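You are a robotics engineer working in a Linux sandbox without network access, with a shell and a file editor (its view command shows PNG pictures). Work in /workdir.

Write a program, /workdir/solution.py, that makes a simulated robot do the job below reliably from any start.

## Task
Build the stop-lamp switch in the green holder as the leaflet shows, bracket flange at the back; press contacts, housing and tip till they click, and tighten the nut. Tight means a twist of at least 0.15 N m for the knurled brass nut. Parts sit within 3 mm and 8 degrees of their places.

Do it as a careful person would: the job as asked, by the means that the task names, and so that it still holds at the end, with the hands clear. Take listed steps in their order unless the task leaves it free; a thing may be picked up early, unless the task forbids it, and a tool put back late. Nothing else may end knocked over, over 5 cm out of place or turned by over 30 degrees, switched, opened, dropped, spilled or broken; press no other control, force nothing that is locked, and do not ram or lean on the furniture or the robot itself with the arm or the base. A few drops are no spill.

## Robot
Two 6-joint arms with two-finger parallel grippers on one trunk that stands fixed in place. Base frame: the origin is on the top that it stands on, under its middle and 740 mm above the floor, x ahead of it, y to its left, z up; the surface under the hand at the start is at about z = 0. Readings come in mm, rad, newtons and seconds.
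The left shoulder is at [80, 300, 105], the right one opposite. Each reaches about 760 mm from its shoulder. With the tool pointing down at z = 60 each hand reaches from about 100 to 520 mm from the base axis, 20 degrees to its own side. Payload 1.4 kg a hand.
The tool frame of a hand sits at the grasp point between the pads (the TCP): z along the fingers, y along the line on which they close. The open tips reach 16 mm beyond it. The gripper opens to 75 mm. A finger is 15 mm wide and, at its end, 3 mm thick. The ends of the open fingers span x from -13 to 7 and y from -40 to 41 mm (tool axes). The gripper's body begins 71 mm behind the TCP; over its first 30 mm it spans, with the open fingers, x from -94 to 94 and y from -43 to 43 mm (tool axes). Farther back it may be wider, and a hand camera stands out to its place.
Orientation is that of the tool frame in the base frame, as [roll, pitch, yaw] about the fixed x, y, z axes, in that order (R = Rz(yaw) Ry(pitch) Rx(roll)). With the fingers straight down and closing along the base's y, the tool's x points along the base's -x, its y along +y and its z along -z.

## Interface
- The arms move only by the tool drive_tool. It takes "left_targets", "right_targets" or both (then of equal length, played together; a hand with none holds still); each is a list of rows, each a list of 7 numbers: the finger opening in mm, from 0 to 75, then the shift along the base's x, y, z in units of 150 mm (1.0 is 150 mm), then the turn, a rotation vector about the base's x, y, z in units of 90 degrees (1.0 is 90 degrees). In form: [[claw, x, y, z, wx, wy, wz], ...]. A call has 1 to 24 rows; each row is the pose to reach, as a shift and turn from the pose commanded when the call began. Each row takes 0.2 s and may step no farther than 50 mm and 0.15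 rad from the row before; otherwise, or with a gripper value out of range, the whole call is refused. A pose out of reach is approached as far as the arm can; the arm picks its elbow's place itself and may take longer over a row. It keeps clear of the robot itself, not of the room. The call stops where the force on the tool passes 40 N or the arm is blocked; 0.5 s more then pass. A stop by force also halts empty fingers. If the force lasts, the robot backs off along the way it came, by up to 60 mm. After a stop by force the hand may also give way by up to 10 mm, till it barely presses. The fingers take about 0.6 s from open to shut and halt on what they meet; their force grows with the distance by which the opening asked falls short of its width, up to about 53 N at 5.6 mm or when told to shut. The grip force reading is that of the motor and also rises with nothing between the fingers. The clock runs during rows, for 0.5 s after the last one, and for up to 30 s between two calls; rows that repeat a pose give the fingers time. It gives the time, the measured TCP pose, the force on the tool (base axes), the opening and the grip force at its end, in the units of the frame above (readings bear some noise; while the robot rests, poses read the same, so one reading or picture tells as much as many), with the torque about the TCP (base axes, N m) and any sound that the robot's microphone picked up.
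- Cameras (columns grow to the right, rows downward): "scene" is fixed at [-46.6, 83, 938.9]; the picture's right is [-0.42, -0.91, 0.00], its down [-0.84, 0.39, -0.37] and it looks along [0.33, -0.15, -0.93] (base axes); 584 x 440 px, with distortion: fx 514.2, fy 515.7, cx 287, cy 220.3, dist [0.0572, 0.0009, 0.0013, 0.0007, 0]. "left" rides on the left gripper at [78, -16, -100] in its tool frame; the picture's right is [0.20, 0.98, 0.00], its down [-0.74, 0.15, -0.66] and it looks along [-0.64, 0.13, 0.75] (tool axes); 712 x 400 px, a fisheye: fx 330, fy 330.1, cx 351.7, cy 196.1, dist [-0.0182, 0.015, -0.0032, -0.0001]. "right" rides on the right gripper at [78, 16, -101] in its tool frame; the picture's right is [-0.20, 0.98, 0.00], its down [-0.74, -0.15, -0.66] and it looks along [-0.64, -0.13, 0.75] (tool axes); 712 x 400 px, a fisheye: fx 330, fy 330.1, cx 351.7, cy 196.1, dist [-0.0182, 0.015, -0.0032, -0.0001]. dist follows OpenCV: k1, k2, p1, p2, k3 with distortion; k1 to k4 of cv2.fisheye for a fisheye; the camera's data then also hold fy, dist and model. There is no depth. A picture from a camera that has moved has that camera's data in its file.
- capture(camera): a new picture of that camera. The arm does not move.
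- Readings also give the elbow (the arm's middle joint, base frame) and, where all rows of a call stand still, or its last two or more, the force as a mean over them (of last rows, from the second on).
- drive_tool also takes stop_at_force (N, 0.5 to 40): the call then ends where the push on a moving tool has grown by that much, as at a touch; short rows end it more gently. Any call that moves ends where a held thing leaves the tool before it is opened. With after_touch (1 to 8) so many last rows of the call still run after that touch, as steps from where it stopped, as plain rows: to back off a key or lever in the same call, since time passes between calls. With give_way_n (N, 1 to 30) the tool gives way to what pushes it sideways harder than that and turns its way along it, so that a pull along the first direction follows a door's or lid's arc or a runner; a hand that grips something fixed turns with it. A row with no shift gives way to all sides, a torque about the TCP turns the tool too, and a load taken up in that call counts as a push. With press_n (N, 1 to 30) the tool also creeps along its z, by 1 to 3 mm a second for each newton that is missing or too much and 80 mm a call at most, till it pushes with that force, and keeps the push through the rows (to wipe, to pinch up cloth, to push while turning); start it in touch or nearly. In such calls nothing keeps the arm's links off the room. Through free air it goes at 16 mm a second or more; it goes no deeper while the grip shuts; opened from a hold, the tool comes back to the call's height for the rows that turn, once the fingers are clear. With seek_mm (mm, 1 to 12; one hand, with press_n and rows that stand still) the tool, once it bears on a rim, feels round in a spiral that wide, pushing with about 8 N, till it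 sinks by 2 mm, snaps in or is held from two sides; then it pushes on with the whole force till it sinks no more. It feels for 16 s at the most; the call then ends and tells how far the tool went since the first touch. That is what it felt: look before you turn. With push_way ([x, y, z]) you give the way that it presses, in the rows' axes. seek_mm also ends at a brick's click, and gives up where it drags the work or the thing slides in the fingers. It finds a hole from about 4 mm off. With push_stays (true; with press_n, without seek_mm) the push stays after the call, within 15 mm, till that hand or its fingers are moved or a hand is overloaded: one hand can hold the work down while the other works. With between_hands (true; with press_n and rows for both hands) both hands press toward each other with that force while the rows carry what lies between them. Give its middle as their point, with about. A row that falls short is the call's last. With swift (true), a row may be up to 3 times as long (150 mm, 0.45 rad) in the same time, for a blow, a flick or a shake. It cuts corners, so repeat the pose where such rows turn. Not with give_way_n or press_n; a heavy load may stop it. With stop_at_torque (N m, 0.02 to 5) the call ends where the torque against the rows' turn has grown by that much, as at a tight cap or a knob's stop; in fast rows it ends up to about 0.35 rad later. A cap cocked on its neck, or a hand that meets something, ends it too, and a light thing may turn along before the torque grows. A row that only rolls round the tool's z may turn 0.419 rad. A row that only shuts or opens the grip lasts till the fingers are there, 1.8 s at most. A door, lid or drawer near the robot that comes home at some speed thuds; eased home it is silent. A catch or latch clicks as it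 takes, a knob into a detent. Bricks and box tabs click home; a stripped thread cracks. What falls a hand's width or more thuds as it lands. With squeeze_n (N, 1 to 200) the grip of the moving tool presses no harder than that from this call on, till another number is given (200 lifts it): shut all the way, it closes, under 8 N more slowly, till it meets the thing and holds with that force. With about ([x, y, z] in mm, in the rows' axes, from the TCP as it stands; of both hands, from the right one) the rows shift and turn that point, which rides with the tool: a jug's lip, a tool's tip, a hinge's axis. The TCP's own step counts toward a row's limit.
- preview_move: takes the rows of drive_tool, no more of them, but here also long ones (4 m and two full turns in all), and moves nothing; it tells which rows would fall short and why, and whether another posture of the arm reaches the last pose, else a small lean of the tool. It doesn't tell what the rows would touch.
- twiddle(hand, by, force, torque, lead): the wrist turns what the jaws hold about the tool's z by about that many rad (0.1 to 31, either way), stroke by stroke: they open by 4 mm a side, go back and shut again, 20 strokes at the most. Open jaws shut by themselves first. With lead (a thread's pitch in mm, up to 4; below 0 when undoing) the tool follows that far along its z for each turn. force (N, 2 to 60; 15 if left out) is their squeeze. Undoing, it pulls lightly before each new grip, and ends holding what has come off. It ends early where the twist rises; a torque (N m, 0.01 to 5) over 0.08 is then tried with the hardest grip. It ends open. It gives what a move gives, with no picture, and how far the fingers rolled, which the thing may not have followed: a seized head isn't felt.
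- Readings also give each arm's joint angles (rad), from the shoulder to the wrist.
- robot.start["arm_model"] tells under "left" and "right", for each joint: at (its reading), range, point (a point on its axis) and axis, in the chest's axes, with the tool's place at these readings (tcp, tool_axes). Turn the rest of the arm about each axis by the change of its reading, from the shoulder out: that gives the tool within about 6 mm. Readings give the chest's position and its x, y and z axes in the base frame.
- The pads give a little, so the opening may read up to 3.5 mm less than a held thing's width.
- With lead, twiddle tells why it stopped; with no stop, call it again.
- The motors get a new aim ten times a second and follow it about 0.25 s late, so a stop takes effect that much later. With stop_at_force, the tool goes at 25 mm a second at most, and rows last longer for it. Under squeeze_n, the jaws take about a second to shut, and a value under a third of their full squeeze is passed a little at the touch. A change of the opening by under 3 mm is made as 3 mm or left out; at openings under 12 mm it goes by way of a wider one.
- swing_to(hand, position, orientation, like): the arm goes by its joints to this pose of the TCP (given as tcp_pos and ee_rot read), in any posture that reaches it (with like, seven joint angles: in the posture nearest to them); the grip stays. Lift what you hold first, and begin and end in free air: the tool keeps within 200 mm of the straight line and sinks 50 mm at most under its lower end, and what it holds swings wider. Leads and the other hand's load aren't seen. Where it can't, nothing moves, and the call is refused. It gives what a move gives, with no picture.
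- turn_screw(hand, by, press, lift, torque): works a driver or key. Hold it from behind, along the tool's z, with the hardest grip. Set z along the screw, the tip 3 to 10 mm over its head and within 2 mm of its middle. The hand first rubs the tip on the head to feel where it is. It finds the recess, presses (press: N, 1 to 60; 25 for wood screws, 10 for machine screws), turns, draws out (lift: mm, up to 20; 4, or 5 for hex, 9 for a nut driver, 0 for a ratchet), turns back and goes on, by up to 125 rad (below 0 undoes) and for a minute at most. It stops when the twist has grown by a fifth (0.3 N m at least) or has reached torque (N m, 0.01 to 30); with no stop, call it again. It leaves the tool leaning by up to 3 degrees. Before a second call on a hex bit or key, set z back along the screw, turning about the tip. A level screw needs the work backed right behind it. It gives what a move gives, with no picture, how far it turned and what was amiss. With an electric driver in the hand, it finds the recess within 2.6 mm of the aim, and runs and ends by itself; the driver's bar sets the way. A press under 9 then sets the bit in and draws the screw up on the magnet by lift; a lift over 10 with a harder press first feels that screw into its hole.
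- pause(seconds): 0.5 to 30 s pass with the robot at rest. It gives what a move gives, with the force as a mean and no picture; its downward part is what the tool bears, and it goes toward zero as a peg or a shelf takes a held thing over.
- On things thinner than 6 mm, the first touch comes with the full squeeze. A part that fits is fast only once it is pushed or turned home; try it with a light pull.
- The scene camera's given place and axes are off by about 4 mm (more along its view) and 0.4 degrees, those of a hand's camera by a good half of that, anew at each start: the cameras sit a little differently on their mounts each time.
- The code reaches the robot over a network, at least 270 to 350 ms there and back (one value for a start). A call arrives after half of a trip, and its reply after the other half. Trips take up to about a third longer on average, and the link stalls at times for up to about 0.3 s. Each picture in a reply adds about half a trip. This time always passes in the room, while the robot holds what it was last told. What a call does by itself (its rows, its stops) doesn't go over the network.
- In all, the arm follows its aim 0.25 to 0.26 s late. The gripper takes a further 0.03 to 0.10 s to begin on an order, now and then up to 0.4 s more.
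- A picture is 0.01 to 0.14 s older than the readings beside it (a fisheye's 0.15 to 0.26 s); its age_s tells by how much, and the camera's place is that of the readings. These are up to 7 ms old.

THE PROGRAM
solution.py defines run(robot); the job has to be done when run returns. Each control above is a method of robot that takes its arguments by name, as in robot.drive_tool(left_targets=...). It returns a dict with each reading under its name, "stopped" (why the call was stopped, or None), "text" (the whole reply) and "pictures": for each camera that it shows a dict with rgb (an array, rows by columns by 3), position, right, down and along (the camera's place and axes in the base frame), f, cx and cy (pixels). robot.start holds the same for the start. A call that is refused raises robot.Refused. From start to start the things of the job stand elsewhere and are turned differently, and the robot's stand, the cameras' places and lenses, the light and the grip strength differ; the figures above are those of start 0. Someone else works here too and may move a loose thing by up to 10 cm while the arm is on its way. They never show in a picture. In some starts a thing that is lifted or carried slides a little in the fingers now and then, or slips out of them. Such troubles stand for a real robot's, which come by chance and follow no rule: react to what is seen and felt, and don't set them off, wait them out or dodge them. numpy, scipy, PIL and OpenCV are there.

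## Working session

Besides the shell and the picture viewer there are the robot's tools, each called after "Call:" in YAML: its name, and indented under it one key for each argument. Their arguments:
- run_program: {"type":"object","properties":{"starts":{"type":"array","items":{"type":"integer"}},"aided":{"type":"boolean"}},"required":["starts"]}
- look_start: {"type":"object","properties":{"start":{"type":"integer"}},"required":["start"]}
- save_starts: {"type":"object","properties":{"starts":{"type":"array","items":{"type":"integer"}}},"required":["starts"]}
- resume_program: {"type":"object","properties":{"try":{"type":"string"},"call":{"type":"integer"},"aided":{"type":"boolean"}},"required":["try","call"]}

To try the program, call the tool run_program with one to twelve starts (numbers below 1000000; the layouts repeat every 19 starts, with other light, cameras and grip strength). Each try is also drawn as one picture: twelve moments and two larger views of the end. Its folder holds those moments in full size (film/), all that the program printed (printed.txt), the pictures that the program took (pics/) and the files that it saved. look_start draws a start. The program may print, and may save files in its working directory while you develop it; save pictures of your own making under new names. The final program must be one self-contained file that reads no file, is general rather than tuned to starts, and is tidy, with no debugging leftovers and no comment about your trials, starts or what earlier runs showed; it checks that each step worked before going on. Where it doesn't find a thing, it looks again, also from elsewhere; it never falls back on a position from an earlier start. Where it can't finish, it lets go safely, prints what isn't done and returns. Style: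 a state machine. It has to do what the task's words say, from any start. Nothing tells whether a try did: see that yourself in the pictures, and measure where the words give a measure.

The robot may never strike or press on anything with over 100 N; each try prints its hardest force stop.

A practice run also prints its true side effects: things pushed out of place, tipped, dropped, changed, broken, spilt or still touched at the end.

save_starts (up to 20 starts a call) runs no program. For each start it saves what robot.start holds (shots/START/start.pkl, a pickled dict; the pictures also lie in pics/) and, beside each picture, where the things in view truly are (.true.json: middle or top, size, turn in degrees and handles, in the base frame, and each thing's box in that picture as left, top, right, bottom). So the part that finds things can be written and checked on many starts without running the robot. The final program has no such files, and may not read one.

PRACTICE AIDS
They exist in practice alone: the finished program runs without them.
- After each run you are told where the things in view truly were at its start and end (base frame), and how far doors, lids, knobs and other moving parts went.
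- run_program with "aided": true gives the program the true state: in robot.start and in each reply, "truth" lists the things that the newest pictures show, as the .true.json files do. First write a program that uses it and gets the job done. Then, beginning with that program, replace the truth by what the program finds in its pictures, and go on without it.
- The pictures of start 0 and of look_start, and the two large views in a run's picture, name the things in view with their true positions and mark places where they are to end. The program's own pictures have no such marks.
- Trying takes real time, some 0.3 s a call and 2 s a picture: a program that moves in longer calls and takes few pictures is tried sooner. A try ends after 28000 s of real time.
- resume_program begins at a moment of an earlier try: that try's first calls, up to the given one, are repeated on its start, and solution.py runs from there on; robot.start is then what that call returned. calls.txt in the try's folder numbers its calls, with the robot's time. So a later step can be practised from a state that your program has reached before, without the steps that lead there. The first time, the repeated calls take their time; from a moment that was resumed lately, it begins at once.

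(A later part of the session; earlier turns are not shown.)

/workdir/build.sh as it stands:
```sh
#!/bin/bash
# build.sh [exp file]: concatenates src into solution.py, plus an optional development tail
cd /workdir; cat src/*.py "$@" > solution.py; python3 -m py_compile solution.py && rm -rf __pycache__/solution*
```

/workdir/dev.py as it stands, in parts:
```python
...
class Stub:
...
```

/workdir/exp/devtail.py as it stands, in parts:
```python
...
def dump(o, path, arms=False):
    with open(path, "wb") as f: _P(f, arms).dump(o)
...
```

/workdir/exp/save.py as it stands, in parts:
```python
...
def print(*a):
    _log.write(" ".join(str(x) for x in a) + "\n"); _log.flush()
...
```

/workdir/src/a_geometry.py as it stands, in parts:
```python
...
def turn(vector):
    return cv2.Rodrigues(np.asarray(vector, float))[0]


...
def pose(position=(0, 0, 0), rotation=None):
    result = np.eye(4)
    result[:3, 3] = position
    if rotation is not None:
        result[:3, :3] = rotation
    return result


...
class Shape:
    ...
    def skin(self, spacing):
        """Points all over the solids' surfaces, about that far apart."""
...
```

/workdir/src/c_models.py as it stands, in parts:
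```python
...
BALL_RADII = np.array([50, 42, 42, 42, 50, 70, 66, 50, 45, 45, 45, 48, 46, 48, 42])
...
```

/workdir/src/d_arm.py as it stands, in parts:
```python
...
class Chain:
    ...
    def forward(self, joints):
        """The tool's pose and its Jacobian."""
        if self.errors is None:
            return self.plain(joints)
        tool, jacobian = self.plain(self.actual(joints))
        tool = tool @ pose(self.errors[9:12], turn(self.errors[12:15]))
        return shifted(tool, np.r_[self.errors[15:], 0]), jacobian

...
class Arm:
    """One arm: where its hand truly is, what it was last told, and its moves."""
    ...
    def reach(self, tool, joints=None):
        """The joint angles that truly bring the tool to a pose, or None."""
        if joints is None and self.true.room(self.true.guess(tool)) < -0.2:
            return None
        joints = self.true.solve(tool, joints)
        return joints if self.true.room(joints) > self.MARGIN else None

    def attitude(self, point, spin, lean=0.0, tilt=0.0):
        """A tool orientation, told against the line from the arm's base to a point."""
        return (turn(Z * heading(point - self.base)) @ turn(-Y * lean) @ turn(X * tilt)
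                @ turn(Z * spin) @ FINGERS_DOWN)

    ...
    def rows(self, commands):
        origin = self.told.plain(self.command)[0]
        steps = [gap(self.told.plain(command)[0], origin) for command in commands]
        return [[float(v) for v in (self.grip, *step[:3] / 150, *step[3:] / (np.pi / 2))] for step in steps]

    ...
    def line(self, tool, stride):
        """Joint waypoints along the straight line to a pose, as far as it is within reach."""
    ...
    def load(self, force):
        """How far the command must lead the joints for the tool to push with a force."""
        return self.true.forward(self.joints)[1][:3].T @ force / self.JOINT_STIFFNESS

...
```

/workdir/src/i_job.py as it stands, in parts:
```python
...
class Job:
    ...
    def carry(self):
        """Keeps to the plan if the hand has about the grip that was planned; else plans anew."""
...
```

```bash
cd /workdir && sed -n 296,380p src/i_job.py; cat exp/devtail.py; cat t4.py
```

```text
            if place is None:
                break
        if self.rise() > enough:
            raise Trouble("it stops short of its seat")
        return self.press if step.push else self.release

    def press(self):
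        """Pushes harder and harder, following the part as it gives, till it clicks."""
        step, arm = self.step, self.bench.right
        rest, start, joints = arm.command, arm.tool, arm.joints
        for force in np.arange(4, step.push + 1, 4):
            if "snap" in arm.sounds:
                break
            advance = np.clip(start[2, 3] - arm.tool[2, 3] - 1, 0, 9)
            command = rest + arm.true.solve(shifted(start, -advance * Z), joints) - joints + arm.load(-force * Z)
            arm.send([(arm.command + command) / 2, command, command, command])
            note("press", force, arm.force, show(gap(self.part(), self.seat() @ self.hold.twin)))  # dev
        self.clicked = "snap" in arm.sounds
        rest = rest + arm.true.solve(shifted(start, min(0, arm.tool[2, 3] - start[2, 3] + 1) * Z), joints) - joints
        arm.send([rest + share * (arm.command - rest) for share in (0.75, 0.5, 0.25, 0, 0)])
        if not self.clicked and self.rise() > 0.7:
            raise Trouble("it doesn't click")
        return self.release

    def release(self):
        self.let_go(self.seat())
        return self.check

    def check(self):
        """Looks whether the part sits in its place, from two more sides if that isn't clear."""
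        step = self.step
        if not (self.in_place(step, self.watch(), sure=self.clicked) or self.in_place(step, self.look_at_holder())):
            raise Trouble("it doesn't sit in its place")
        return self.reach_nut if step.name == "nut" else self.tick_off

    def reach_nut(self):
        """Sets the open fingers round the nut."""
        bench, arm = self.bench, self.bench.right
        self.threaded, self.watching, arm.grip = True, False, NUT_OPENING
        bench.go(bench.left, bench.parking(bench.left), 8)
        self.approach(arm, self.nut_tool(0), 14)
        self.nut_height()
        arm.settle(shifted(self.nut_tool(0), 11 * Z), 1.3)
        self.twists, self.heights = [], []
        return self.run_down

    def run_down(self):
        """One stroke with a grip so light that the fingers slip when the nut is down."""
        arm = self.bench.right
        self.grip_nut(10)
        arm.glide(shifted(self.nut_tool(STROKE), -0.6 * Z), 0.0)
        self.twists.append(arm.twist)
        arm.set_grip(NUT_OPENING)
        self.heights.append(self.nut_height())
        note("stroke", round(self.heights[-1], 2), self.twists[-1])  # dev
        down = sum(height < NUT_DOWN + 0.6 for height in self.heights)
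        if len(self.heights) > 11 and np.mean(self.heights[-7:-3]) - 0.5 < np.mean(self.heights[-3:]) < NUT_DOWN + 2.2:
            down = 3
        if down > 2 or (down and self.twists[-1] > np.median(self.twists) + 0.08):
            return self.tighten
        if len(self.heights) > 24:
            raise Trouble("it doesn't run down the thread")
        return self.run_down

    def tighten(self):
        """Turns on in small steps with a firm grip, till the twist stays well over that of the free nut."""
        arm, free = self.bench.right, np.median(self.twists)
        self.grip_nut(50)
        for angle in np.arange(2, 110, 2) * DEG:
            arm.glide(self.nut_tool(angle), 0.0)
            twists = [arm.twist - free]
            while twists[0] > 1.3 * NUT_TWIST and len(twists) < 5:
                arm.send([arm.command] * 2)
                twists.append(arm.twist - free)
            note("tighten", round(angle / DEG), free, np.array(twists), show(gap(arm.tool, self.nut_tool(angle))))  # dev
            if len(twists) > 2 and np.mean(twists[2:]) > NUT_TWIST:
                arm.set_grip(NUT_OPENING)
                self.withdraw(arm, 15)
                print(f"nut: tightened with {np.mean(twists[2:]):.2f} N m")
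                if self.nut_height() > NUT_DOWN + 2.5:
                    raise Trouble("it is tight but not down")
                return self.tick_off
        arm.set_grip(NUT_OPENING)
        return self.run_down



# ---- development tail (not part of the final program)
import pickle, os, sys, time, io, traceback
np.set_printoptions(precision=2, suppress=True, linewidth=200)
_log = None
class Dev: moves = []; calls = 0; n = 0; state = ""; job = None; stop = None; ck = 0; snaps = True; truth = None
def note(*a):
    global _log
    if _log is None: _log = open(Dev.logname if hasattr(Dev, "logname") else "log.txt", "a")
    if Dev.moves: m, Dev.moves = Dev.moves, []; note("moves", " ".join(m))
    _log.write(f"[{Dev.calls}] " + " ".join(str(x) for x in a) + "\n"); _log.flush()
def moved(place, part, force):
    Dev.moves.append("%.0f:%.1f,%.1f,%.1f" % (place[2, 3], *(part[:3, 3] - place[:3, 3])) + ("(%.0fN)" % force[2] if abs(force[2]) > 3 else ""))
def show(g): return "(" + " ".join("%.1f" % v for v in g[:3]) + " | " + " ".join("%.1f" % v for v in g[3:] / DEG) + ")"
def show_pose(bench, p):
    q = inverse(bench.holder) @ p
    return "<%.1f %.1f %.1f t%.0f y%.0f>" % (*q[:3, 3], np.arccos(np.clip(q[2, 2], -1, 1)) / DEG, heading(q[:3, 0]) / DEG)
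def show_hold(bench, h):
    t = h.tool
    return "{%s %s c%.1f lean%.0f cl%.0f w%.0f o%.0f d%.1f tip%s}" % (h.arm.side, show_pose(bench, h.place), h.cost, np.arccos(min(1, -t[2, 2])) / DEG, heading(t[:3, 1]) / DEG, h.grip.width, h.opening, h.drop, carry(h.grip.pose, TIP * Z).round(1))
def overlay(view, things, centre, half, size=300, others=()):
    sc = size / (2 * half); c = view.project(centre); x0, y0 = c - half
    M = np.array([[sc, 0, -x0 * sc], [0, sc, -y0 * sc]])
    o = cv2.warpAffine(view.rgb[..., ::-1], M, (size, size), flags=cv2.INTER_CUBIC); raw = o.copy()
    for s, t in things:
        p, _ = view.seen_edges(s, t, others)
        for u in view.project(carry(t, p)) @ M[:, :2].T + M[:, 2]: cv2.circle(o, (int(u[0] * 8), int(u[1] * 8)), 7, (0, 0, 255), -1, cv2.LINE_AA, 3)
    return np.vstack([raw, o])
def view_data(v):
    return dict(rgb=v.rgb, f=v.focal[0], fy=v.focal[1], cx=v.middle[0], cy=v.middle[1], dist=v.dist, model="fisheye" if v.fisheye else "x",
                position=v.pose[:3, 3], right=v.pose[:3, 0], down=v.pose[:3, 1], along=v.pose[:3, 2])
def snap(job, views, things):
    if not Dev.snaps: return
    os.makedirs("snap", exist_ok=True); shape, place = things[0]
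    c = carry(place, np.vstack(shape.corners)); mid = (c.min(0) + c.max(0)) / 2; r = max(14, 0.75 * norm(np.ptp(c, axis=0)))
    others = [t for t in job.bench.near(mid, 90) if t[0] is not shape or norm(t[1][:3, 3] - place[:3, 3]) > 8]
    name = "snap/%04d_%s_%s" % (Dev.calls, job.step.name.replace(" ", ""), Dev.state)
    cv2.imwrite(name + ".jpg", np.hstack([overlay(v, things, mid, r * v.scale_at(mid), others=others) for v in views]), [1, 90])
    dump(dict(views=views, things=dict(job.bench.things), part=things[0], held=dict(job.bench.held)), name + ".pkl")
def _registry():
    g = globals(); reg = {}
    for k, v in list(g.items()):
        if isinstance(v, Shape) or (isinstance(v, type) and v.__module__ == Shape.__module__): reg[k] = v
    for k, K in KINDS.items():
        reg["kind " + k] = K; reg.setdefault("shape " + k, K.shape)
    for s in STEPS: reg["step " + s.name] = s
    return reg
class _P(pickle.Pickler):
    def __init__(s, f, arms=True): super().__init__(f); s.ids = {id(v): k for k, v in reversed(_registry().items())}; s.arms = arms
    def persistent_id(s, o):
        if isinstance(o, Proxy): return "robot"
        if isinstance(o, Arm) and not s.arms: return "none"
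        if isinstance(o, View): return ("view", view_data(o), {k: v for k, v in o.__dict__.items() if k not in ("tints", "rgb", "blind")})
        return s.ids.get(id(o))
class _U(pickle.Unpickler):
    def persistent_load(s, k):
        if k == "robot": return s.robot
        if k == "none": return None
        if isinstance(k, tuple):
            v = View(k[1]); v.__dict__.update(k[2]); return v
        return s.reg[k]
def dump(o, path, arms=False):
    with open(path, "wb") as f: _P(f, arms).dump(o)
def load(path, robot=None):
    u = _U(open(path, "rb")); u.robot = robot; u.reg = _registry(); return u.load()
def trace(arm, batch):
    with open("trace.pkl", "ab") as f: pickle.dump(dict(call=Dev.calls, side=arm.side, state=Dev.state, before=arm.command, batch=np.array(batch), read=arm.read, way=arm.way, reply={k: v for k, v in arm.reply.items() if k != "pictures"}), f)
def _setstate(s, d):
    for k, v in (d[1] if isinstance(d, tuple) else d).items(): setattr(s, k, v)
Hold.__setstate__ = _setstate; Site.tips_to = None
class Done(BaseException): pass
def checkpoint(job, state):
    Dev.state = state.__name__; Dev.job = job
    name = job.todo[0].name.replace(" ", "") if job.todo else "end"
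    if Dev.state in ("find", "insert", "recover", "give_up", "park", "survey", "put_down", "tighten", "audit", "let_fall"): note("==", Dev.state, name, "t=%.0f cpu=%.0f mem=%.0f" % (job.bench.right.reply["t"], time.process_time(), __import__("resource").getrusage(0).ru_maxrss / 1024))
    if Dev.snaps and Dev.state not in ("run_down", "tick_off", "next_part", "release"):
        os.makedirs("ck", exist_ok=True)
        dump(dict(job=job, state=Dev.state, calls=Dev.calls), "ck/%04d_%s_%s.pkl" % (Dev.calls, name, Dev.state), True)
    if Dev.stop and Dev.stop(name, Dev.state): raise Done()
class Proxy:
    def __init__(s, robot): s.r, s.start, s.Refused = robot, robot.start, robot.Refused
    def __getattr__(s, k):
        f = getattr(s.r, k)
        def call(**kw):
            Dev.calls += 1
            r = f(**kw)
            if r.get("stopped"): note("STOPPED", k, r["stopped"])
            extra = {a: b for a, b in r.items() if not a.startswith(("left_", "right_", "chest", "right joints", "left joints")) and a not in ("t", "text", "pictures", "stopped", "truth", "taken", "stops so far")}
            if extra: note("EXTRA", k, extra)
            return r
        return call
def run(robot):
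    cfg = {}; os.makedirs("ck", exist_ok=True)
    exec(open("/workdir/exp/cfg.py").read(), globals(), cfg)
    Dev.stop = cfg.get("stop"); p = Proxy(robot)
    try:
        if "arm_model" not in robot.start or robot.start["t"] > 0:
            d = load(cfg["resume"], p); job = d["job"]; Dev.calls = d["calls"]
            if "hook" in cfg: cfg["hook"](job)
            for a in (job.bench.right, job.bench.left): a.__dict__.setdefault("sounds", "")
            job.run(getattr(job, cfg.get("state") or d["state"]))
        else:
            job = Job(p)
            if "patch" in cfg: cfg["patch"](job)
            job.run()
    except Done: pass
    except Exception:
        note(traceback.format_exc()); print(traceback.format_exc()[-900:])
from dev import *
def J(r,pat,i=0):
    job=load(sorted(glob.glob(f'runs/{r}/ck/*{pat}.pkl'))[i],Stub())['job']
    for a in (job.bench.left,job.bench.right): a.true.limits=a.true.limits.copy();a.true.limits[2,0]=0.7
    return job
job=J('025_start47','housing_plan');b=job.bench;st=job.step;job.plan();h=job.hold
for lift in(0,26,50): print(b.arm_gap(h.arm,h.arm.reach(shifted(h.tool,lift*Z)),b.parking(b.right)))
site=Site('housing',st.kind,b.things['housing'][1],26);print(site.place[:3,3],b.right.base)
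H=site.holds(b,b.right,st.kind.grips,[True]);print(len(H));seen=set()
for h in H:
    if h.attitude in seen: continue
    seen.add(h.attitude);arm=b.right;o=[]
    for lift in (0,26):
        q=arm.reach(shifted(h.tool,lift*Z))
        if q is None: o.append(None);continue
        palm, balls = carry(arm.true.forward(q)[0], arm.palm.skin(18)), arm.balls(q)
        own = cdist(palm, balls[:5]) - BALL_RADII[:5] - 6
        o.append((round(palm[:,2].min()),round(b.room(palm,('housing',))),round(own.min())))
    print(show_hold(b,h),h.tool[:3,2].round(2),o,q)
```

```bash
cd /workdir && cat dev.py | head -40; python3 t4.py 2>&1 | tail -50; grep -n "BALL_RADII\|FOOT\|MAST\|def palm_shape" -A2 src/c_models.py | head -50
```

```text
import glob,pickle,json,sys,time
for f in sorted(glob.glob('/workdir/src/*.py'))+['/workdir/exp/devtail.py']: exec(compile(open(f).read(),f,'exec'))
from tools import grid
Dev.logname='/dev/stdout';Dev.snaps=False
def note(*a): print(*a)
def truth(n):
    T={}
    for f in glob.glob(f'/workdir/shots/{n%19}/pics/*.true.json'):
        for t in json.load(open(f))['things']: T[t['name'].split()[-1] if 'switch plunger' not in t['name'] else 'x']=t
    return T
def trace(*a): pass
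def traces(path):
    f=open(path,'rb');L=[]
    while True:
        try: L.append(pickle.load(f))
        except EOFError: return L
def plot(series,w=1200,h=190,step=5):
    im=np.full((h,w,3),255,np.uint8);lo=min(np.min(s) for s,_ in series);hi=max(np.max(s) for s,_ in series)
    Y=lambda v:h-6-(v-lo)/(hi-lo+1e-9)*(h-12)
    for g in np.arange(np.ceil(lo/step)*step,hi,step): cv2.line(im,(0,int(Y(g))),(w,int(Y(g))),(200,200,200) if g else (120,120,120),1)
    for s,c in series:
        P=np.int32(np.c_[np.linspace(6,w-6,len(s)),Y(np.array(s))]*8);cv2.polylines(im,[P],False,c,1,cv2.LINE_AA,3)
        for p in P: cv2.circle(im,tuple(map(int,p)),14,c,-1,cv2.LINE_AA,3)
    im[-1]=0;return im
def bundle(make, p0, obs, free_pose=(0.6,0.01), it=6, reaches=(3,2.5,2,1.6,1.6,1.6), sd=1.0):
    """obs: list of (views, place, others); fits params of make(params)->Shape (same point count not needed)."""
    p=np.array(p0,float); places=[o[1] for o in obs]
    for reach in reaches:
        S=make(p); rows=[];rhs=[];n=len(p);N=n+6*len(obs)
        D=[]
        for k in range(n):
            q=p.copy();q[k]+=0.01;D.append(make(q))
        ag=[]
        for j,(views,_,others) in enumerate(obs):
            T=places[j]
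            for v in views:
                eye=carry(inverse(T),v.eye);P,Tn=S.edges(eye)
                dP=[]
                for Sk in D:
                    Pk=Sk.edges(eye)[0]
way 10.6 10272 157 {left <-158.5 -171.7 0.0 t0 y-52> c2.3 lean37 cl38 w34 o43 d0.0 tip[ 3.4  0.  21.9]} {left <-166.1 0.6 -0.0 t0 y0> c8.2 lean38 cl90 w34 o39 d0.0 tip[ 3.4  0.  21.9]} {right <-166.1 0.6 -0.0 t0 y-180> c0.0 lean0 cl180 w28 o37 d0.0 tip[ 0.  -0.8 20.5]} {right <0.3 -0.3 24.8 t0 y-180> c0.0 lean0 cl180 w28 o33 d0.0 tip[ 0.  -0.8 20.5]}
-33.20876788445756
-29.485707810543587
-26.07442650642966
[ 162.6  -248.29    0.  ] [  60.  -300.    64.1]
111
{right <-158.5 -171.7 0.0 t0 y128> c3.5 lean45 cl128 w28 o36 d0.0 tip[ 0.  -3.7 22.4]} [ 0.56  0.44 -0.71] [(26, -38, -45), (52, -35, -43)] [-0.6  -1.28  2.67  1.42  0.83 -1.19]
{right <-158.5 -171.7 0.0 t0 y128> c2.3 lean38 cl128 w28 o36 d0.0 tip[ 0.  -3.4 21.9]} [ 0.48  0.38 -0.79] [(44, -41, -48), (70, -30, -41)] [ 0.12 -1.3   2.66  1.17  1.24 -0.49]
{right <-158.5 -171.7 0.0 t0 y128> c1.4 lean30 cl128 w28 o36 d0.0 tip[ 0.  -2.9 21.5]} [ 0.39  0.31 -0.87] [(61, -40, -42), (87, -23, -45)] [ 0.35 -1.14  2.62  1.12  1.4  -0.32]
{right <-158.5 -171.7 0.0 t0 y128> c0.8 lean23 cl128 w28 o36 d0.0 tip[ 0.  -2.5 21.1]} [ 0.3   0.24 -0.92] [(78, -32, -41), (104, -6, -37)] [ 0.45 -0.97  2.58  1.11  1.48 -0.24]
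{right <-158.5 -171.7 0.0 t0 y128> c0.4 lean15 cl128 w28 o36 d0.0 tip[ 0.  -1.9 20.9]} [ 0.2   0.16 -0.97] [(86, -16, -47), (112, 10, -39)] [ 0.5  -0.8   2.53  1.11  1.51 -0.2 ]
{right <-158.5 -171.7 0.0 t0 y128> c0.1 lean8 cl128 w28 o36 d0.0 tip[ 0.  -1.4 20.6]} [ 0.1   0.08 -0.99] [(90, -1, -46), (116, 25, -40)] [ 0.53 -0.63  2.48  1.13  1.54 -0.17]
{right <-158.5 -171.7 0.0 t0 y128> c0.0 lean0 cl128 w28 o36 d0.0 tip[ 0.  -0.8 20.5]} [-0.  0. -1.] [(92, 12, -40), (118, 38, -34)] [ 0.55 -0.48  2.43  1.15  1.56 -0.15]
{right <-158.5 -171.7 0.0 t0 y128> c0.1 lean7 cl128 w28 o36 d0.0 tip[ 0.  -0.2 20.4]} [-0.1  -0.08 -0.99] [(81, 20, -33), (107, 46, -30)] [ 0.57 -0.32  2.38  1.19  1.57 -0.14]
{right <-158.5 -171.7 0.0 t0 y128> c0.4 lean15 cl128 w28 o36 d0.0 tip[ 0.   0.4 20.4]} [-0.2  -0.16 -0.97] [(69, 28, -25), (95, 51, -22)] [ 0.58 -0.18  2.32  1.23  1.58 -0.12]
{right <-158.5 -171.7 0.0 t0 y128> c0.8 lean22 cl128 w28 o36 d0.0 tip[ 0.   1.  20.5]} [-0.3  -0.24 -0.92] [(56, 31, -20), (82, 49, -12)] [ 0.59 -0.03  2.27  1.27  1.59 -0.11]
{right <-158.5 -171.7 0.0 t0 y128> c1.4 lean30 cl128 w28 o36 d0.0 tip[ 0.   1.6 20.7]} [-0.39 -0.31 -0.87] [(43, 16, -12), (69, 41, -5)] [ 0.6   0.11  2.22  1.31  1.59 -0.1 ]
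{right <-158.5 -171.7 0.0 t0 y128> c2.2 lean37 cl128 w28 o36 d0.0 tip[ 0.   2.1 20.9]} [-0.48 -0.38 -0.79] [(29, -1, -1), (55, 25, -5)] [ 0.6   0.24  2.17  1.36  1.6  -0.09]
{right <-158.5 -171.7 0.0 t0 y128> c3.5 lean45 cl128 w28 o36 d0.0 tip[ 0.   2.6 21.3]} [-0.56 -0.44 -0.71] [(16, -6, 5), (42, 9, -3)] [ 0.6   0.37  2.12  1.41  1.6  -0.08]
{right <-158.5 -171.7 0.0 t0 y128> c1.7 lean23 cl-142 w34 o42 d0.0 tip[ 2.5  0.  21.1]} [-0.24  0.3  -0.92] [None, None] None
{right <-158.5 -171.7 0.0 t0 y128> c0.4 lean15 cl-142 w34 o42 d0.0 tip[ 1.9  0.  20.9]} [-0.16  0.2  -0.97] [(86, 10, -30), (112, 22, -15)] [ 0.5  -0.69  2.49  1.34  1.31 -1.78]
{right <-158.5 -171.7 0.0 t0 y128> c0.1 lean8 cl-142 w34 o42 d0.0 tip[ 1.4  0.  20.6]} [-0.08  0.1  -0.99] [(90, 9, -32), (116, 23, -17)] [ 0.74 -0.71  2.5   1.29  1.44 -1.53]
{right <-158.5 -171.7 0.0 t0 y128> c0.0 lean0 cl-142 w34 o42 d0.0 tip[ 0.8  0.  20.5]} [-0.  0. -1.] [(92, 9, -31), (118, 20, -18)] [ 0.97 -0.68  2.51  1.27  1.57 -1.3 ]
{right <-158.5 -171.7 0.0 t0 y128> c0.1 lean7 cl-142 w34 o42 d0.0 tip[ 0.2  0.  20.4]} [ 0.08 -0.1  -0.99] [(81, 10, -28), (107, 16, -19)] [ 1.17 -0.61  2.52  1.26  1.68 -1.1 ]
{right <-158.5 -171.7 0.0 t0 y128> c0.4 lean15 cl-142 w34 o42 d0.0 tip[-0.4  0.  20.4]} [ 0.16 -0.2  -0.97] [(69, 9, -28), (95, 12, -18)] [ 1.32 -0.51  2.52  1.25  1.77 -0.93]
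{right <-158.5 -171.7 0.0 t0 y128> c0.8 lean22 cl-142 w34 o42 d0.0 tip[-1.   0.  20.5]} [ 0.24 -0.3  -0.92] [(56, 10, -26), (82, 10, -20)] [ 1.44 -0.38  2.52  1.25  1.84 -0.8 ]
{right <-158.5 -171.7 0.0 t0 y128> c1.4 lean30 cl-142 w34 o42 d0.0 tip[-1.6  0.  20.7]} [ 0.31 -0.39 -0.87] [(43, 9, -26), (69, 10, -22)] [ 1.53 -0.24  2.51  1.25  1.89 -0.68]
{right <-158.5 -171.7 0.0 t0 y128> c2.2 lean37 cl-142 w34 o42 d0.0 tip[-2.1  0.  20.9]} [ 0.38 -0.48 -0.79] [(29, 9, -24), (55, 9, -23)] [ 1.59 -0.09  2.5   1.25  1.94 -0.58]
{right <-158.5 -171.7 0.0 t0 y128> c3.2 lean45 cl-142 w34 o42 d0.0 tip[-2.6  0.  21.3]} [ 0.44 -0.56 -0.71] [(16, 4, -19), (42, 11, -23)] [ 1.64  0.07  2.49  1.26  1.97 -0.49]
{right <-158.5 -171.7 0.0 t0 y-52> c1.6 lean23 cl-52 w28 o36 d0.0 tip[ 0.   1.  20.5]} [ 0.3   0.24 -0.92] [None, None] None
{right <-158.5 -171.7 0.0 t0 y-52> c3.8 lean45 cl-52 w28 o36 d0.0 tip[ 0.   2.6 21.3]} [ 0.56  0.44 -0.71] [(16, -36, -37), (42, -44, -44)] [-2.23 -0.4   2.86  1.43  1.38  0.14]
{right <-158.5 -171.7 0.0 t0 y-52> c3.1 lean37 cl38 w34 o42 d0.0 tip[ 3.4  0.  21.9]} [ 0.38 -0.48 -0.79] [None, None] None
{right <-158.5 -171.7 0.0 t0 y-52> c1.4 lean30 cl38 w34 o42 d0.0 tip[ 2.9  0.  21.5]} [ 0.31 -0.39 -0.87] [(61, 13, -24), (87, 14, -21)] [ 0.99 -0.62  2.5   1.39  2.04  1.89]
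{right <-158.5 -171.7 0.0 t0 y-52> c0.8 lean22 cl38 w34 o42 d0.0 tip[ 2.5  0.  21.1]} [ 0.24 -0.3  -0.92] [(78, 12, -25), (104, 12, -24)] [ 0.76 -0.7   2.5   1.33  1.94  1.63]
{right <-158.5 -171.7 0.0 t0 y-52> c0.4 lean15 cl38 w34 o42 d0.0 tip[ 1.9  0.  20.9]} [ 0.16 -0.2  -0.97] [(86, 10, -27), (112, 10, -25)] [ 0.51 -0.72  2.5   1.27  1.81  1.37]
{right <-158.5 -171.7 0.0 t0 y-52> c0.1 lean7 cl38 w34 o42 d0.0 tip[ 1.4  0.  20.6]} [ 0.08 -0.1  -0.99] [(90, 9, -26), (116, 9, -25)] [ 0.28 -0.69  2.5   1.24  1.67  1.14]
{right <-158.5 -171.7 0.0 t0 y-52> c0.0 lean0 cl38 w34 o42 d0.0 tip[ 0.8  0.  20.5]} [-0.  0. -1.] [(92, 10, -27), (118, 10, -24)] [ 0.09 -0.62  2.49  1.23  1.55  0.96]
{right <-158.5 -171.7 0.0 t0 y-52> c0.1 lean8 cl38 w34 o42 d0.0 tip[ 0.2  0.  20.4]} [-0.08  0.1  -0.99] [(81, 11, -27), (107, 11, -24)] [-0.06 -0.52  2.48  1.23  1.45  0.8 ]
{right <-158.5 -171.7 0.0 t0 y-52> c0.4 lean15 cl38 w34 o42 d0.0 tip[-0.4  0.  20.4]} [-0.16  0.2  -0.97] [(69, 15, -25), (95, 15, -22)] [-0.17 -0.39  2.47  1.23  1.37  0.68]
{right <-158.5 -171.7 0.0 t0 y-52> c0.8 lean23 cl38 w34 o42 d0.0 tip[-1.   0.  20.5]} [-0.24  0.3  -0.92] [(56, 19, -21), (82, 19, -20)] [-0.25 -0.26  2.45  1.24  1.32  0.57]
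{right <-158.5 -171.7 0.0 t0 y-52> c1.4 lean30 cl38 w34 o42 d0.0 tip[-1.6  0.  20.7]} [-0.31  0.39 -0.87] [(43, 23, -16), (69, 23, -16)] [-0.32 -0.12  2.43  1.25  1.27  0.48]
{right <-158.5 -171.7 0.0 t0 y-52> c2.3 lean38 cl38 w34 o42 d0.0 tip[-2.1  0.  20.9]} [-0.38  0.48 -0.79] [(29, 26, -10), (55, 28, -12)] [-0.36  0.02  2.4   1.27  1.23  0.4 ]
{right <-158.5 -171.7 0.0 t0 y-52> c3.2 lean45 cl38 w34 o42 d0.0 tip[-2.6  0.  21.3]} [-0.44  0.56 -0.71] [(16, 26, -3), (42, 34, -7)] [-0.4   0.17  2.38  1.29  1.2   0.33]
24:def palm_shape(side):
25-    """The gripper's body with the wrist, and the camera on its arm."""
26-    y = 16 * side
--
37:BALL_RADII = np.array([50, 42, 42, 42, 50, 70, 66, 50, 45, 45, 45, 48, 46, 48, 42])
38-
39-
--
65:MAST = Shape(10).cone(106, 106, 0, 58).cone(96, 96, 58, 140).cone(56, 56, 140, 700)
66:FOOT = Shape(10).box(76, 204, 0, 12).cone(100, 100, 12, 110)
67-
68-
```

```bash
cd /workdir && ls runs/025_start47 runs/025_start47/film; ls runs | tail -30
```

```text
runs/025_start47:
calls.txt
ck
film
film.png
log.txt
pics
printed.txt
snap
solution.py
trace.pkl

runs/025_start47/film:
00_0s.png
01_49s.png
02_91s.png
03_177s.png
04_279s.png
05_395s.png
06_620s.png
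07_822s.png
08_1019s.png
09_1257s.png
10_1471s.png
11_1769s.png
014_start0
015_start0
016_start0
017_start0
018_start0
019_start0
020_start0
021_start20
021_start21
021_start22
021_start23
021_start24
021_start25
022_start23
023_start20
024_start26
024_start27
024_start28
024_start29
024_start30
024_start31
025_start32
025_start33
025_start34
025_start35
025_start36
025_start37
025_start40
025_start42
025_start47
```

View /workdir/runs/025_start47/film/00_0s.png

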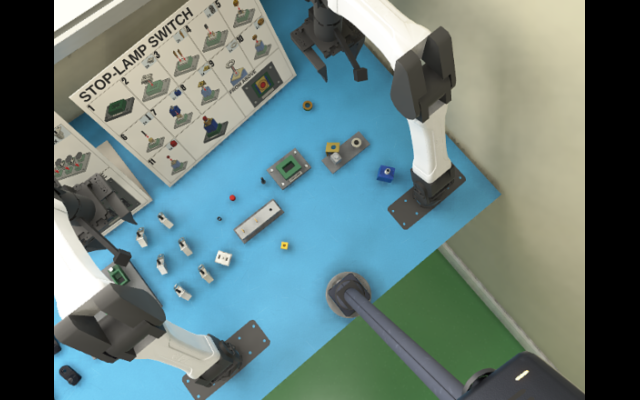

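```bash
cd /workdir && sed -n 1,70p src/c_models.py; python3 -c "
from dev import *
s=pickle.load(open('shots/9/start.pkl','rb'))
m=s['arm_model']['right']
for k,v in m.items(): print(k,v)
"
```

```text
# ---------------------------------------------------------------------------- the hands

MIRROR = np.diag([1.0, -1, 1, 1])
TIP = 16.0


def finger_shape():
    """The finger on the tool's +y side, shut."""
    def inner(x, z):
        return np.array([x, -0.3 + 0.047 * (TIP - z), z])

    front = [inner(6, z) for z in (TIP, -10.4, -46)]
    outer = [p + Y * thick for p, thick in zip(front, (3.25, 6.5, 19.4))]
    back = [inner(-4.4, TIP), inner(-22.9, -2), inner(-55.6, -40)]
    waist, root = inner(-30.1, -10.4), [inner(6, -56), inner(-75, -56)]
    shape = Shape(1.5).path(outer).path(back).line(front[0], front[2])
    shape.line(outer[0], front[0]).line(front[0], back[0])
    shape.solid(front[:2] + outer[:2] + back[:2] + [waist, back[0] + 3 * Y, back[1] + 4 * Y, waist + 5 * Y])
    return shape.solid([front[1], outer[1], waist, waist + 5 * Y] + root + [p + 22 * Y for p in root])


def palm_shape(side):
    """The gripper's body with the wrist, and the camera on its arm."""
    y = 16 * side
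    shape = Shape(12).box(96, 108, -71, -56, at=(-32, 0)).box(110, 100, -101, -71, at=(-39, 0))
    shape.cone(76, 76, -150, -101, at=(-44, 0)).box(34, 36, -122, -86, at=(80, y))
    return shape.solid([(x, y + dy, z + dz) for x, z in ((-10, -135), (70, -122))
                        for dy in (-12, 12) for dz in (-14, 6)])


FINGER = finger_shape()
FINGER_SKIN = np.vstack([FINGER.skin(2)[FINGER.skin(2)[:, 2] > -4], FINGER.skin(6)])
FINGER_OUTLINE = Shape(0.3).path([(6, 0, 0), (6, 0, TIP), (-4.4, 0, TIP), (-22.9, 0, -2)]).points
CARRIAGE = Shape(20).box(100, 140, -101, -52, at=(-40, 0))
BALL_RADII = np.array([50, 42, 42, 42, 50, 70, 66, 50, 45, 45, 45, 48, 46, 48, 42])


def finger_places(opening):
    return [pose(Y * opening / 2), MIRROR @ pose(Y * opening / 2)]


# ---------------------------------------------------------------------------- fixtures

def holder_shape():
    shape = Shape(1.6).box(63.4, 89.3, 0.5, 8, "grey").box(40, 47.9, 8, 23, "green")
    shape.rim(16.75, 28.7, 23).rim(8.25, 36.2, 8, (-25.8, 0))
    for x, y in itertools.product((-22, 22), (-36, 36)):
        shape.cone(7.5, 7.5, 8, 10.9, "grey", (x, y), rims=(1,))
    return shape


def rack_shape():
    return Shape(2).box(43.7, 118.4, 0.3, 5, "grey").box(28, 110.8, 5, 21.4, "grey")


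def stand_shape():
    shape = Shape(1.8).box(43.9, 120, 0.3, 4.9, "grey").box(21.9, 18, 4.9, 28, "grey", (1.1, 31.6))
    shape.cone(10.6, 10.6, 28, 33.4, "grey", (0, 31.6)).cone(16.5, 16.5, 4.9, 17, "dark", (0, -32.3))
    return shape.cone(9.4, 9.4, 17, 21.8, "dark", (0, -32.3), rims=(1,))


HOLDER, RACK, STAND = holder_shape(), rack_shape(), stand_shape()
MAST = Shape(10).cone(106, 106, 0, 58).cone(96, 96, 58, 140).cone(56, 56, 140, 700)
FOOT = Shape(10).box(76, 204, 0, 12).cone(100, 100, 12, 110)


# ---------------------------------------------------------------------------- parts

at [0.00541, 0.43179, 0.0, 1.27304, 1.42925, 1.56399, 0.01239]
range [[-2.58309, 3.01942], [-1.53589, 2.05949], [0.0, 0.0], [0.03491, 3.05433], [-1.53589, 1.53589], [0.03491, 3.10669], [-2.05949, 2.05949]]
point [[60.0, -300.0, -40.9], [80.0, -299.9, 0.0], [80.0, -299.9, 0.0], [190.5, -299.3, 239.8], [441.3, -297.9, 266.5], [481.3, -297.7, 192.8], [442.1, -297.7, 157.2]]
axis [[0.0, 0.0, 1.0], [-0.0054, 1.0, 0.0], [0.0, 0.0, 0.0], [-0.0054, 1.0, 0.0], [-0.0054, 1.0, 0.0], [-1.0, -0.0054, -0.0075], [0.0075, 0.0068, -1.0]]
slides [False, False, False, False, False, False, False]
tcp [399.1, -296.5, 25.9]
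tool_axes [[-0.9999, 0.007, -0.0075], [0.007, 1.0, 0.0068], [0.0075, 0.0068, -1.0]]
```

```bash
cd /workdir && W=330 ./lg 024 28 | grep -i "TROUBLE\|STOPPED\|EXTRA" | tail -12; grep -l preview_move exp/* *.py 2>/dev/null; ls exp
```

```text
[732] EXTRA drive_tool {'right hand out of reach, approached as far as the arm can': 'row 14 (row 14: joint 6 at its end (1 is at the shoulder); short by 3.0 mm and 0.07 rad)'}
[733] EXTRA drive_tool {'right hand out of reach, approached as far as the arm can': 'row 1 (row 1: joint 6 at its end (1 is at the shoulder); short by 9.0 mm and 0.122 rad)'}
[740] EXTRA drive_tool {'right hand out of reach, approached as far as the arm can': "row 5 (row 5: the arm would meet the robot's body; short by 6.0 mm and 0.105 rad)"}
[813] EXTRA drive_tool {'heard': 'snap'}
[855] TROUBLE plan no grip fits
[871] TROUBLE plan no grip fits
[913] TROUBLE plan no grip fits
[953] TROUBLE plan no grip fits
[981] TROUBLE plan no grip fits
[1042] TROUBLE plan no grip fits
[1092] TROUBLE plan no grip fits
[1199] TROUBLE find it is nowhere to be seen
exp/e2.py
cfg.py
devtail.py
e1.py
e2.py
lib0.py
save.py
```

```bash
cd /workdir && cat > exp/e3.py <<'EOF'

import pickle
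def note(*a): pass
def trace(*a): pass
def run(robot):
    arm = Arm(robot, "right"); rng = np.random.default_rng(0); out = []
    while len(out) < 260:
        r, a = rng.uniform(95, 190), rng.uniform(-0.3, 0.9)
        p = arm.base * [1, 1, 0] + [r * np.cos(a), r * np.sin(a), rng.uniform(30, 90)]
        spin = rng.uniform(-2.0, 2.0)
        R = arm.attitude(p, spin) @ turn(Y * rng.uniform(-0.7, 0.7))
        q = arm.reach(pose(p, R))
        if q is None: continue
        palm, balls = carry(arm.true.forward(q)[0], arm.palm.skin(18)), arm.balls(q)
        own = (cdist(palm, balls[:5]) - BALL_RADII[:5] - 6).min()
        if own > 10 or palm[:, 2].min() < 10: continue
        mid = q.copy(); mid[1:4] = arm.command[1:4]
        cmds = [arm.command + (mid - arm.command) * s for s in (0.33, 0.67, 1)] + [mid + (q - mid) * s for s in (0.3, 0.55, 0.75, 0.9, 1)]
        arm.grip = 40
        try: rep = robot.preview_move(right_targets=arm.rows(cmds))["text"]
        except robot.Refused as e: rep = "REFUSED " + str(e)
        out.append((q, own, rep))
    pickle.dump(out, open("prev.pkl", "wb"))
EOF
./build.sh exp/e3.py
```

```text
(no output)
```

Call:
run_program:
  starts: [47]

```text
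start 47: the program ran to its end; ended at 98 s after 260 calls; force stops 0; side effects: none; picture: runs/026_start47/film.png
truly, at the start (base frame, mm): white terminal base middle [243.0, 171.0, 14.0], turned 35.0 degrees; steel spring middle [325.0, 124.0, 7.0], turned 8.0 degrees; yellow slider middle [177.0, 44.0, 8.0], turned -138.0 degrees; black plunger middle [331.0, -12.0, 20.0], turned -156.0 degrees; pedal bracket middle [285.0, -192.0, 17.0], turned -47.0 degrees; steel washer middle [263.0, -247.0, 18.0], turned -90.0 degrees; brass contact middle [263.0, 97.0, 20.0], turned -90.0 degrees; blue switch housing middle [159.0, -251.0, 26.0], turned -142.0 degrees; knurled brass nut middle [416.0, -218.0, 5.0], turned 135.0 degrees; red rubber tip middle [346.0, 70.0, 6.0], turned -24.0 degrees; fifth switch plunger middle [405.0, 286.0, 31.0], slid to 0.0 (shut 0.0, open 8.0); white door switch middle [402.0, 287.0, 8.0], turned -20.0 degrees; sixth switch plunger middle [406.0, 225.0, 31.0], slid to 0.0 (shut 0.0, open 8.0); third switch plunger middle [325.0, 286.0, 31.0], slid to 0.0 (shut 0.0, open 8.0); white door switch middle [402.0, 224.0, 8.0], turned 7.0 degrees; white door switch middle [322.0, 287.0, 8.0], turned -20.0 degrees
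truly, at the end (base frame, mm): white terminal base middle [243.0, 171.0, 14.0], turned 35.0 degrees; steel spring middle [325.0, 124.0, 7.0], turned 8.0 degrees; yellow slider middle [177.0, 44.0, 8.0], turned -138.0 degrees; black plunger middle [331.0, -12.0, 20.0], turned -156.0 degrees; pedal bracket middle [285.0, -192.0, 17.0], turned -47.0 degrees; steel washer middle [263.0, -247.0, 18.0], turned -90.0 degrees; brass contact middle [263.0, 97.0, 20.0], turned -90.0 degrees; blue switch housing middle [159.0, -251.0, 26.0], turned -142.0 degrees; knurled brass nut middle [416.0, -218.0, 5.0], turned 135.0 degrees; red rubber tip middle [346.0, 70.0, 6.0], turned -24.0 degrees; fifth switch plunger middle [405.0, 286.0, 31.0], slid to 0.0 (shut 0.0, open 8.0); white door switch middle [402.0, 287.0, 8.0], turned -20.0 degrees; sixth switch plunger middle [406.0, 225.0, 31.0], slid to 0.0 (shut 0.0, open 8.0); third switch plunger middle [325.0, 286.0, 31.0], slid to 0.0 (shut 0.0, open 8.0); white door switch middle [402.0, 224.0, 8.0], turned 7.0 degrees; white door switch middle [322.0, 287.0, 8.0], turned -20.0 degrees
truly, parts that move: fifth switch plunger slides from 0 (shut) to 8 (open) mm: 0 at the start, 0 to 0 on the way, 0 at the end; sixth switch plunger slides from 0 (shut) to 8 (open) mm: 0 at the start, 0 to 0 on the way, 0 at the end; third switch plunger slides from 0 (shut) to 8 (open) mm: 0 at the start, 0 to 0 on the way, 0 at the end
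```

```bash
cd /workdir && cat > t4.py <<'EOF'
from dev import *
import collections,re
L=pickle.load(open('runs/026_start47/prev.pkl','rb'))
for t in list({re.sub(r'[\d.]+','#',t):t for _,_,t in L}.values())[:6]: print(t[:400],'\n')
for lo in range(-70,10,5):
    S=[('body' in t or 'meet' in t) for q,o,t in L if lo<=o<lo+5]
    print(lo,len(S),sum(S))
EOF
python3 t4.py
```

```text
every row is in reach 

right hand would fall short: row 8 (row 8: the arm would meet the robot's body; short by 25.0 mm and 0.0 rad; no clear posture reaches the last pose from here; it does with the tool turned by [-0.035, 0.262, 0.017] rad about the base axes) 

right hand would fall short: row 8 (row 8: the arm would meet the robot's body; short by 25.0 mm and 0.017 rad; no clear posture reaches the last pose from here; it does with the tool turned by [0.105, 0.506, -0.087] rad about the base axes) 

right hand would fall short: row 7, 8 (row 7: the arm would meet the robot's body; short by 26.0 mm and 0.017 rad; no clear posture reaches the last pose from here; it does with the tool turned by [0.175, 0.489, 0.07] rad about the base axes) 

right hand would fall short: row 8 (row 8: the arm would meet the robot's body; short by 27.0 mm and 0.017 rad; no clear posture reaches the last pose from here; it does with the tool turned by [-0.157, 0.436, -0.244] rad about the base axes) 

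right hand would fall short: row 7, 8 (row 7: the arm would meet the robot's body; short by 27.0 mm and 0.052 rad; no clear posture reaches the last pose from here) 

-70 0 0
-65 0 0
-60 0 0
-55 0 0
-50 6 6
-45 14 14
-40 13 13
-35 17 16
-30 12 12
-25 22 20
-20 32 27
-15 31 18
-10 35 20
-5 20 6
0 29 6
5 29 2
```

```bash
cd /workdir && cat > t4.py <<'EOF'
from dev import *
import collections,re
L=pickle.load(open('runs/026_start47/prev.pkl','rb'))
arm=Arm(Stub.__new__(Stub),'right') if 0 else None
job=load(sorted(glob.glob(f'runs/025_start47/ck/*housing_plan.pkl'))[0],Stub())['job'];arm=job.bench.right;arm.true.errors[:]=0
for q,o,t in sorted(L,key=lambda e:e[1]):
    bad='meet' in t
    if (bad and o>-6) or (not bad and o<-10):
        T=arm.true.forward(q)[0];sk=arm.palm.skin(18);D=cdist(carry(T,sk),arm.balls(q)[:5])-BALL_RADII[:5]-6
        i,j=np.unravel_index(D.argmin(),D.shape)
        print('BAD' if bad else 'ok ',round(o),q.round(1),sk[i].round(),j,re.findall(r'row (\d): the arm would meet.*?short by ([\d.]+)',t))
EOF
python3 t4.py
```

```text
ok  -32 [ 0.4 -0.9  2.7  1.   2.1  1. ] [  16.  -50. -101.] 0 []
ok  -24 [ 0.6 -0.4  2.4  1.2  1.5  0.1] [ 97.  -2. -86.] 1 []
ok  -22 [ 0.8 -0.6  2.4  1.2  1.6  0.2] [ 97.  -2. -86.] 1 []
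ok  -19 [-0.4 -0.4  2.4  1.2  1.6  0.2] [ 97.  -2. -92.] 1 []
ok  -17 [ 0.3  0.1  2.2  1.5  1.8 -0.2] [ 97.  34. -86.] 2 []
ok  -16 [ 0.2 -0.2  2.3  1.2  1.6 -0.3] [ 97.  34. -86.] 1 []
ok  -15 [-0.2 -0.4  2.4  1.2  1.6  0.2] [ 97.  -2. -86.] 1 []
ok  -15 [ 0.3 -0.3  2.3  1.3  1.6 -0.2] [ 97.  34. -86.] 1 []
ok  -15 [-0.3 -0.4  2.3  1.3  1.6  0.2] [ 97.  -2. -86.] 1 []
ok  -14 [-0.3 -0.5  2.4  1.1  1.6  0.2] [ 97.  -2. -86.] 0 []
ok  -14 [ 0.3 -0.6  2.4  1.2  1.6  0.2] [ 97.  -2. -86.] 1 []
ok  -13 [-0.  -0.8  2.6  1.1  1.9  0.8] [ 16. -54. -71.] 0 []
ok  -13 [ 0.7 -0.7  2.5  1.   1.7  0.4] [ 86.  -2. -86.] 0 []
ok  -13 [ 0.5 -0.1  2.3  1.3  1.6 -0.1] [ 97.   4. -86.] 1 []
ok  -12 [ 0.1 -0.3  2.3  1.3  1.6  0.2] [ 97.  -2. -86.] 1 []
ok  -12 [ 0.6 -0.5  2.5  1.   1.6  0.3] [ 97.  -2. -86.] 0 []
ok  -12 [ 0.6 -0.6  2.5  1.2  1.6  0.7] [ 16. -54. -56.] 0 []
ok  -11 [ 0.1 -0.5  2.4  1.3  1.6 -0.5] [ 74.  34. -86.] 1 []
ok  -11 [ 0.3 -0.5  2.4  1.2  1.6  0.2] [ 97.  -2. -86.] 1 []
ok  -11 [ 0.4 -0.7  2.4  1.2  1.8  1. ] [ 16. -54. -56.] 0 []
ok  -11 [ 0.2 -0.1  2.3  1.4  1.7 -0.3] [ 97.  34. -86.] 2 []
BAD -6 [-0.7 -0.5  2.5  1.3  1.  -1.8] [ -1.  54. -71.] 0 [('8', '16.0')]
BAD -6 [ 0.3 -0.6  2.4  1.3  2.1  1.6] [ 16. -54. -56.] 0 [('8', '4.0')]
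BAD -5 [ 1.  -0.6  2.4  1.4  1.6 -1.1] [ 16.  54. -56.] 0 [('8', '16.0')]
BAD -5 [ 0.8 -0.6  2.6  1.2  1.9  1.6] [ -1. -50. -76.] 0 [('8', '17.0')]
BAD -5 [-0.1 -0.2  2.4  1.4  1.3  0.6] [ 16. -54. -56.] 0 [('8', '7.0')]
BAD -4 [ 1.1 -0.2  2.4  1.4  1.9 -0.6] [ 16.  54. -56.] 0 [('8', '6.0')]
BAD -3 [-0.8 -0.2  2.4  1.4  1.3  0.5] [ 16. -54. -56.] 0 [('8', '14.0')]
BAD -3 [ 1.  -0.4  2.5  1.2  1.9 -1.1] [-24.  54. -71.] 0 [('8', '7.0')]
BAD -3 [ 0.3 -0.6  2.5  1.2  1.5 -1.6] [-40.  54. -71.] 0 [('8', '8.0')]
BAD -2 [ 0.9 -0.7  2.4  1.4  1.5 -1.3] [ 16.  54. -56.] 0 [('8', '20.0')]
BAD 0 [ 0.2 -0.7  2.4  1.4  1.7  1.4] [ 16. -54. -56.] 0 [('8', '10.0')]
BAD 0 [ 0.6 -0.7  2.4  1.5  1.3 -2. ] [-24.  54. -71.] 0 [('8', '23.0')]
BAD 1 [ 0.4 -0.6  2.5  1.3  1.7  1.8] [-80. -54. -56.] 0 [('8', '10.0')]
BAD 2 [ 1.4  0.2  2.2  1.4  1.8 -0.3] [ 97.  34. -86.] 2 [('8', '10.0')]
BAD 3 [-1.  -0.   2.6  1.1  1.1  0.8] [ 16. -54. -71.] 0 [('8', '3.0')]
BAD 4 [-0.6 -0.6  2.5  1.2  1.6  1.6] [-60. -50. -73.] 0 [('8', '10.0')]
BAD 6 [-0.9 -0.4  2.5  1.4  1.2  0.8] [ 16. -54. -71.] 1 [('8', '15.0')]
BAD 8 [-0.3 -0.7  2.5  1.4  1.5  1.3] [-24. -41. -71.] 0 [('8', '18.0')]
```

```bash
cd /workdir && cat > t4.py <<'EOF'
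from dev import *
import collections,re
L=pickle.load(open('runs/026_start47/prev.pkl','rb'))
job=load(sorted(glob.glob(f'runs/025_start47/ck/*housing_plan.pkl'))[0],Stub())['job'];arm=job.bench.right;arm.true.errors[:]=0
R=[];sk=arm.palm.skin(18);cam=sk[:,0]>30
for q,o,t in L:
    T=arm.true.forward(q)[0];D=(cdist(carry(T,sk),arm.balls(q)[:5])-BALL_RADII[:5]-6).min(1)
    R.append((D[cam].min(),D[~cam].min(),'meet' in t))
R=np.array(R)
im=np.full((700,700,3),255,np.uint8)
for g in range(-60,80,10):
    cv2.line(im,((g+60)*5,0),((g+60)*5,700),(200,200,200) if g else (0,0,0));cv2.line(im,(0,700-(g+60)*5),(700,700-(g+60)*5),(200,200,200) if g else (0,0,0))
for c,p,b in R: cv2.circle(im,(int((min(c,78)+60)*5),int(700-(min(p,78)+60)*5)),4,(0,0,255) if b else (0,160,0),-1)
cv2.imwrite('v/a.png',im)
EOF
python3 t4.py
```

```text
(no output)
```

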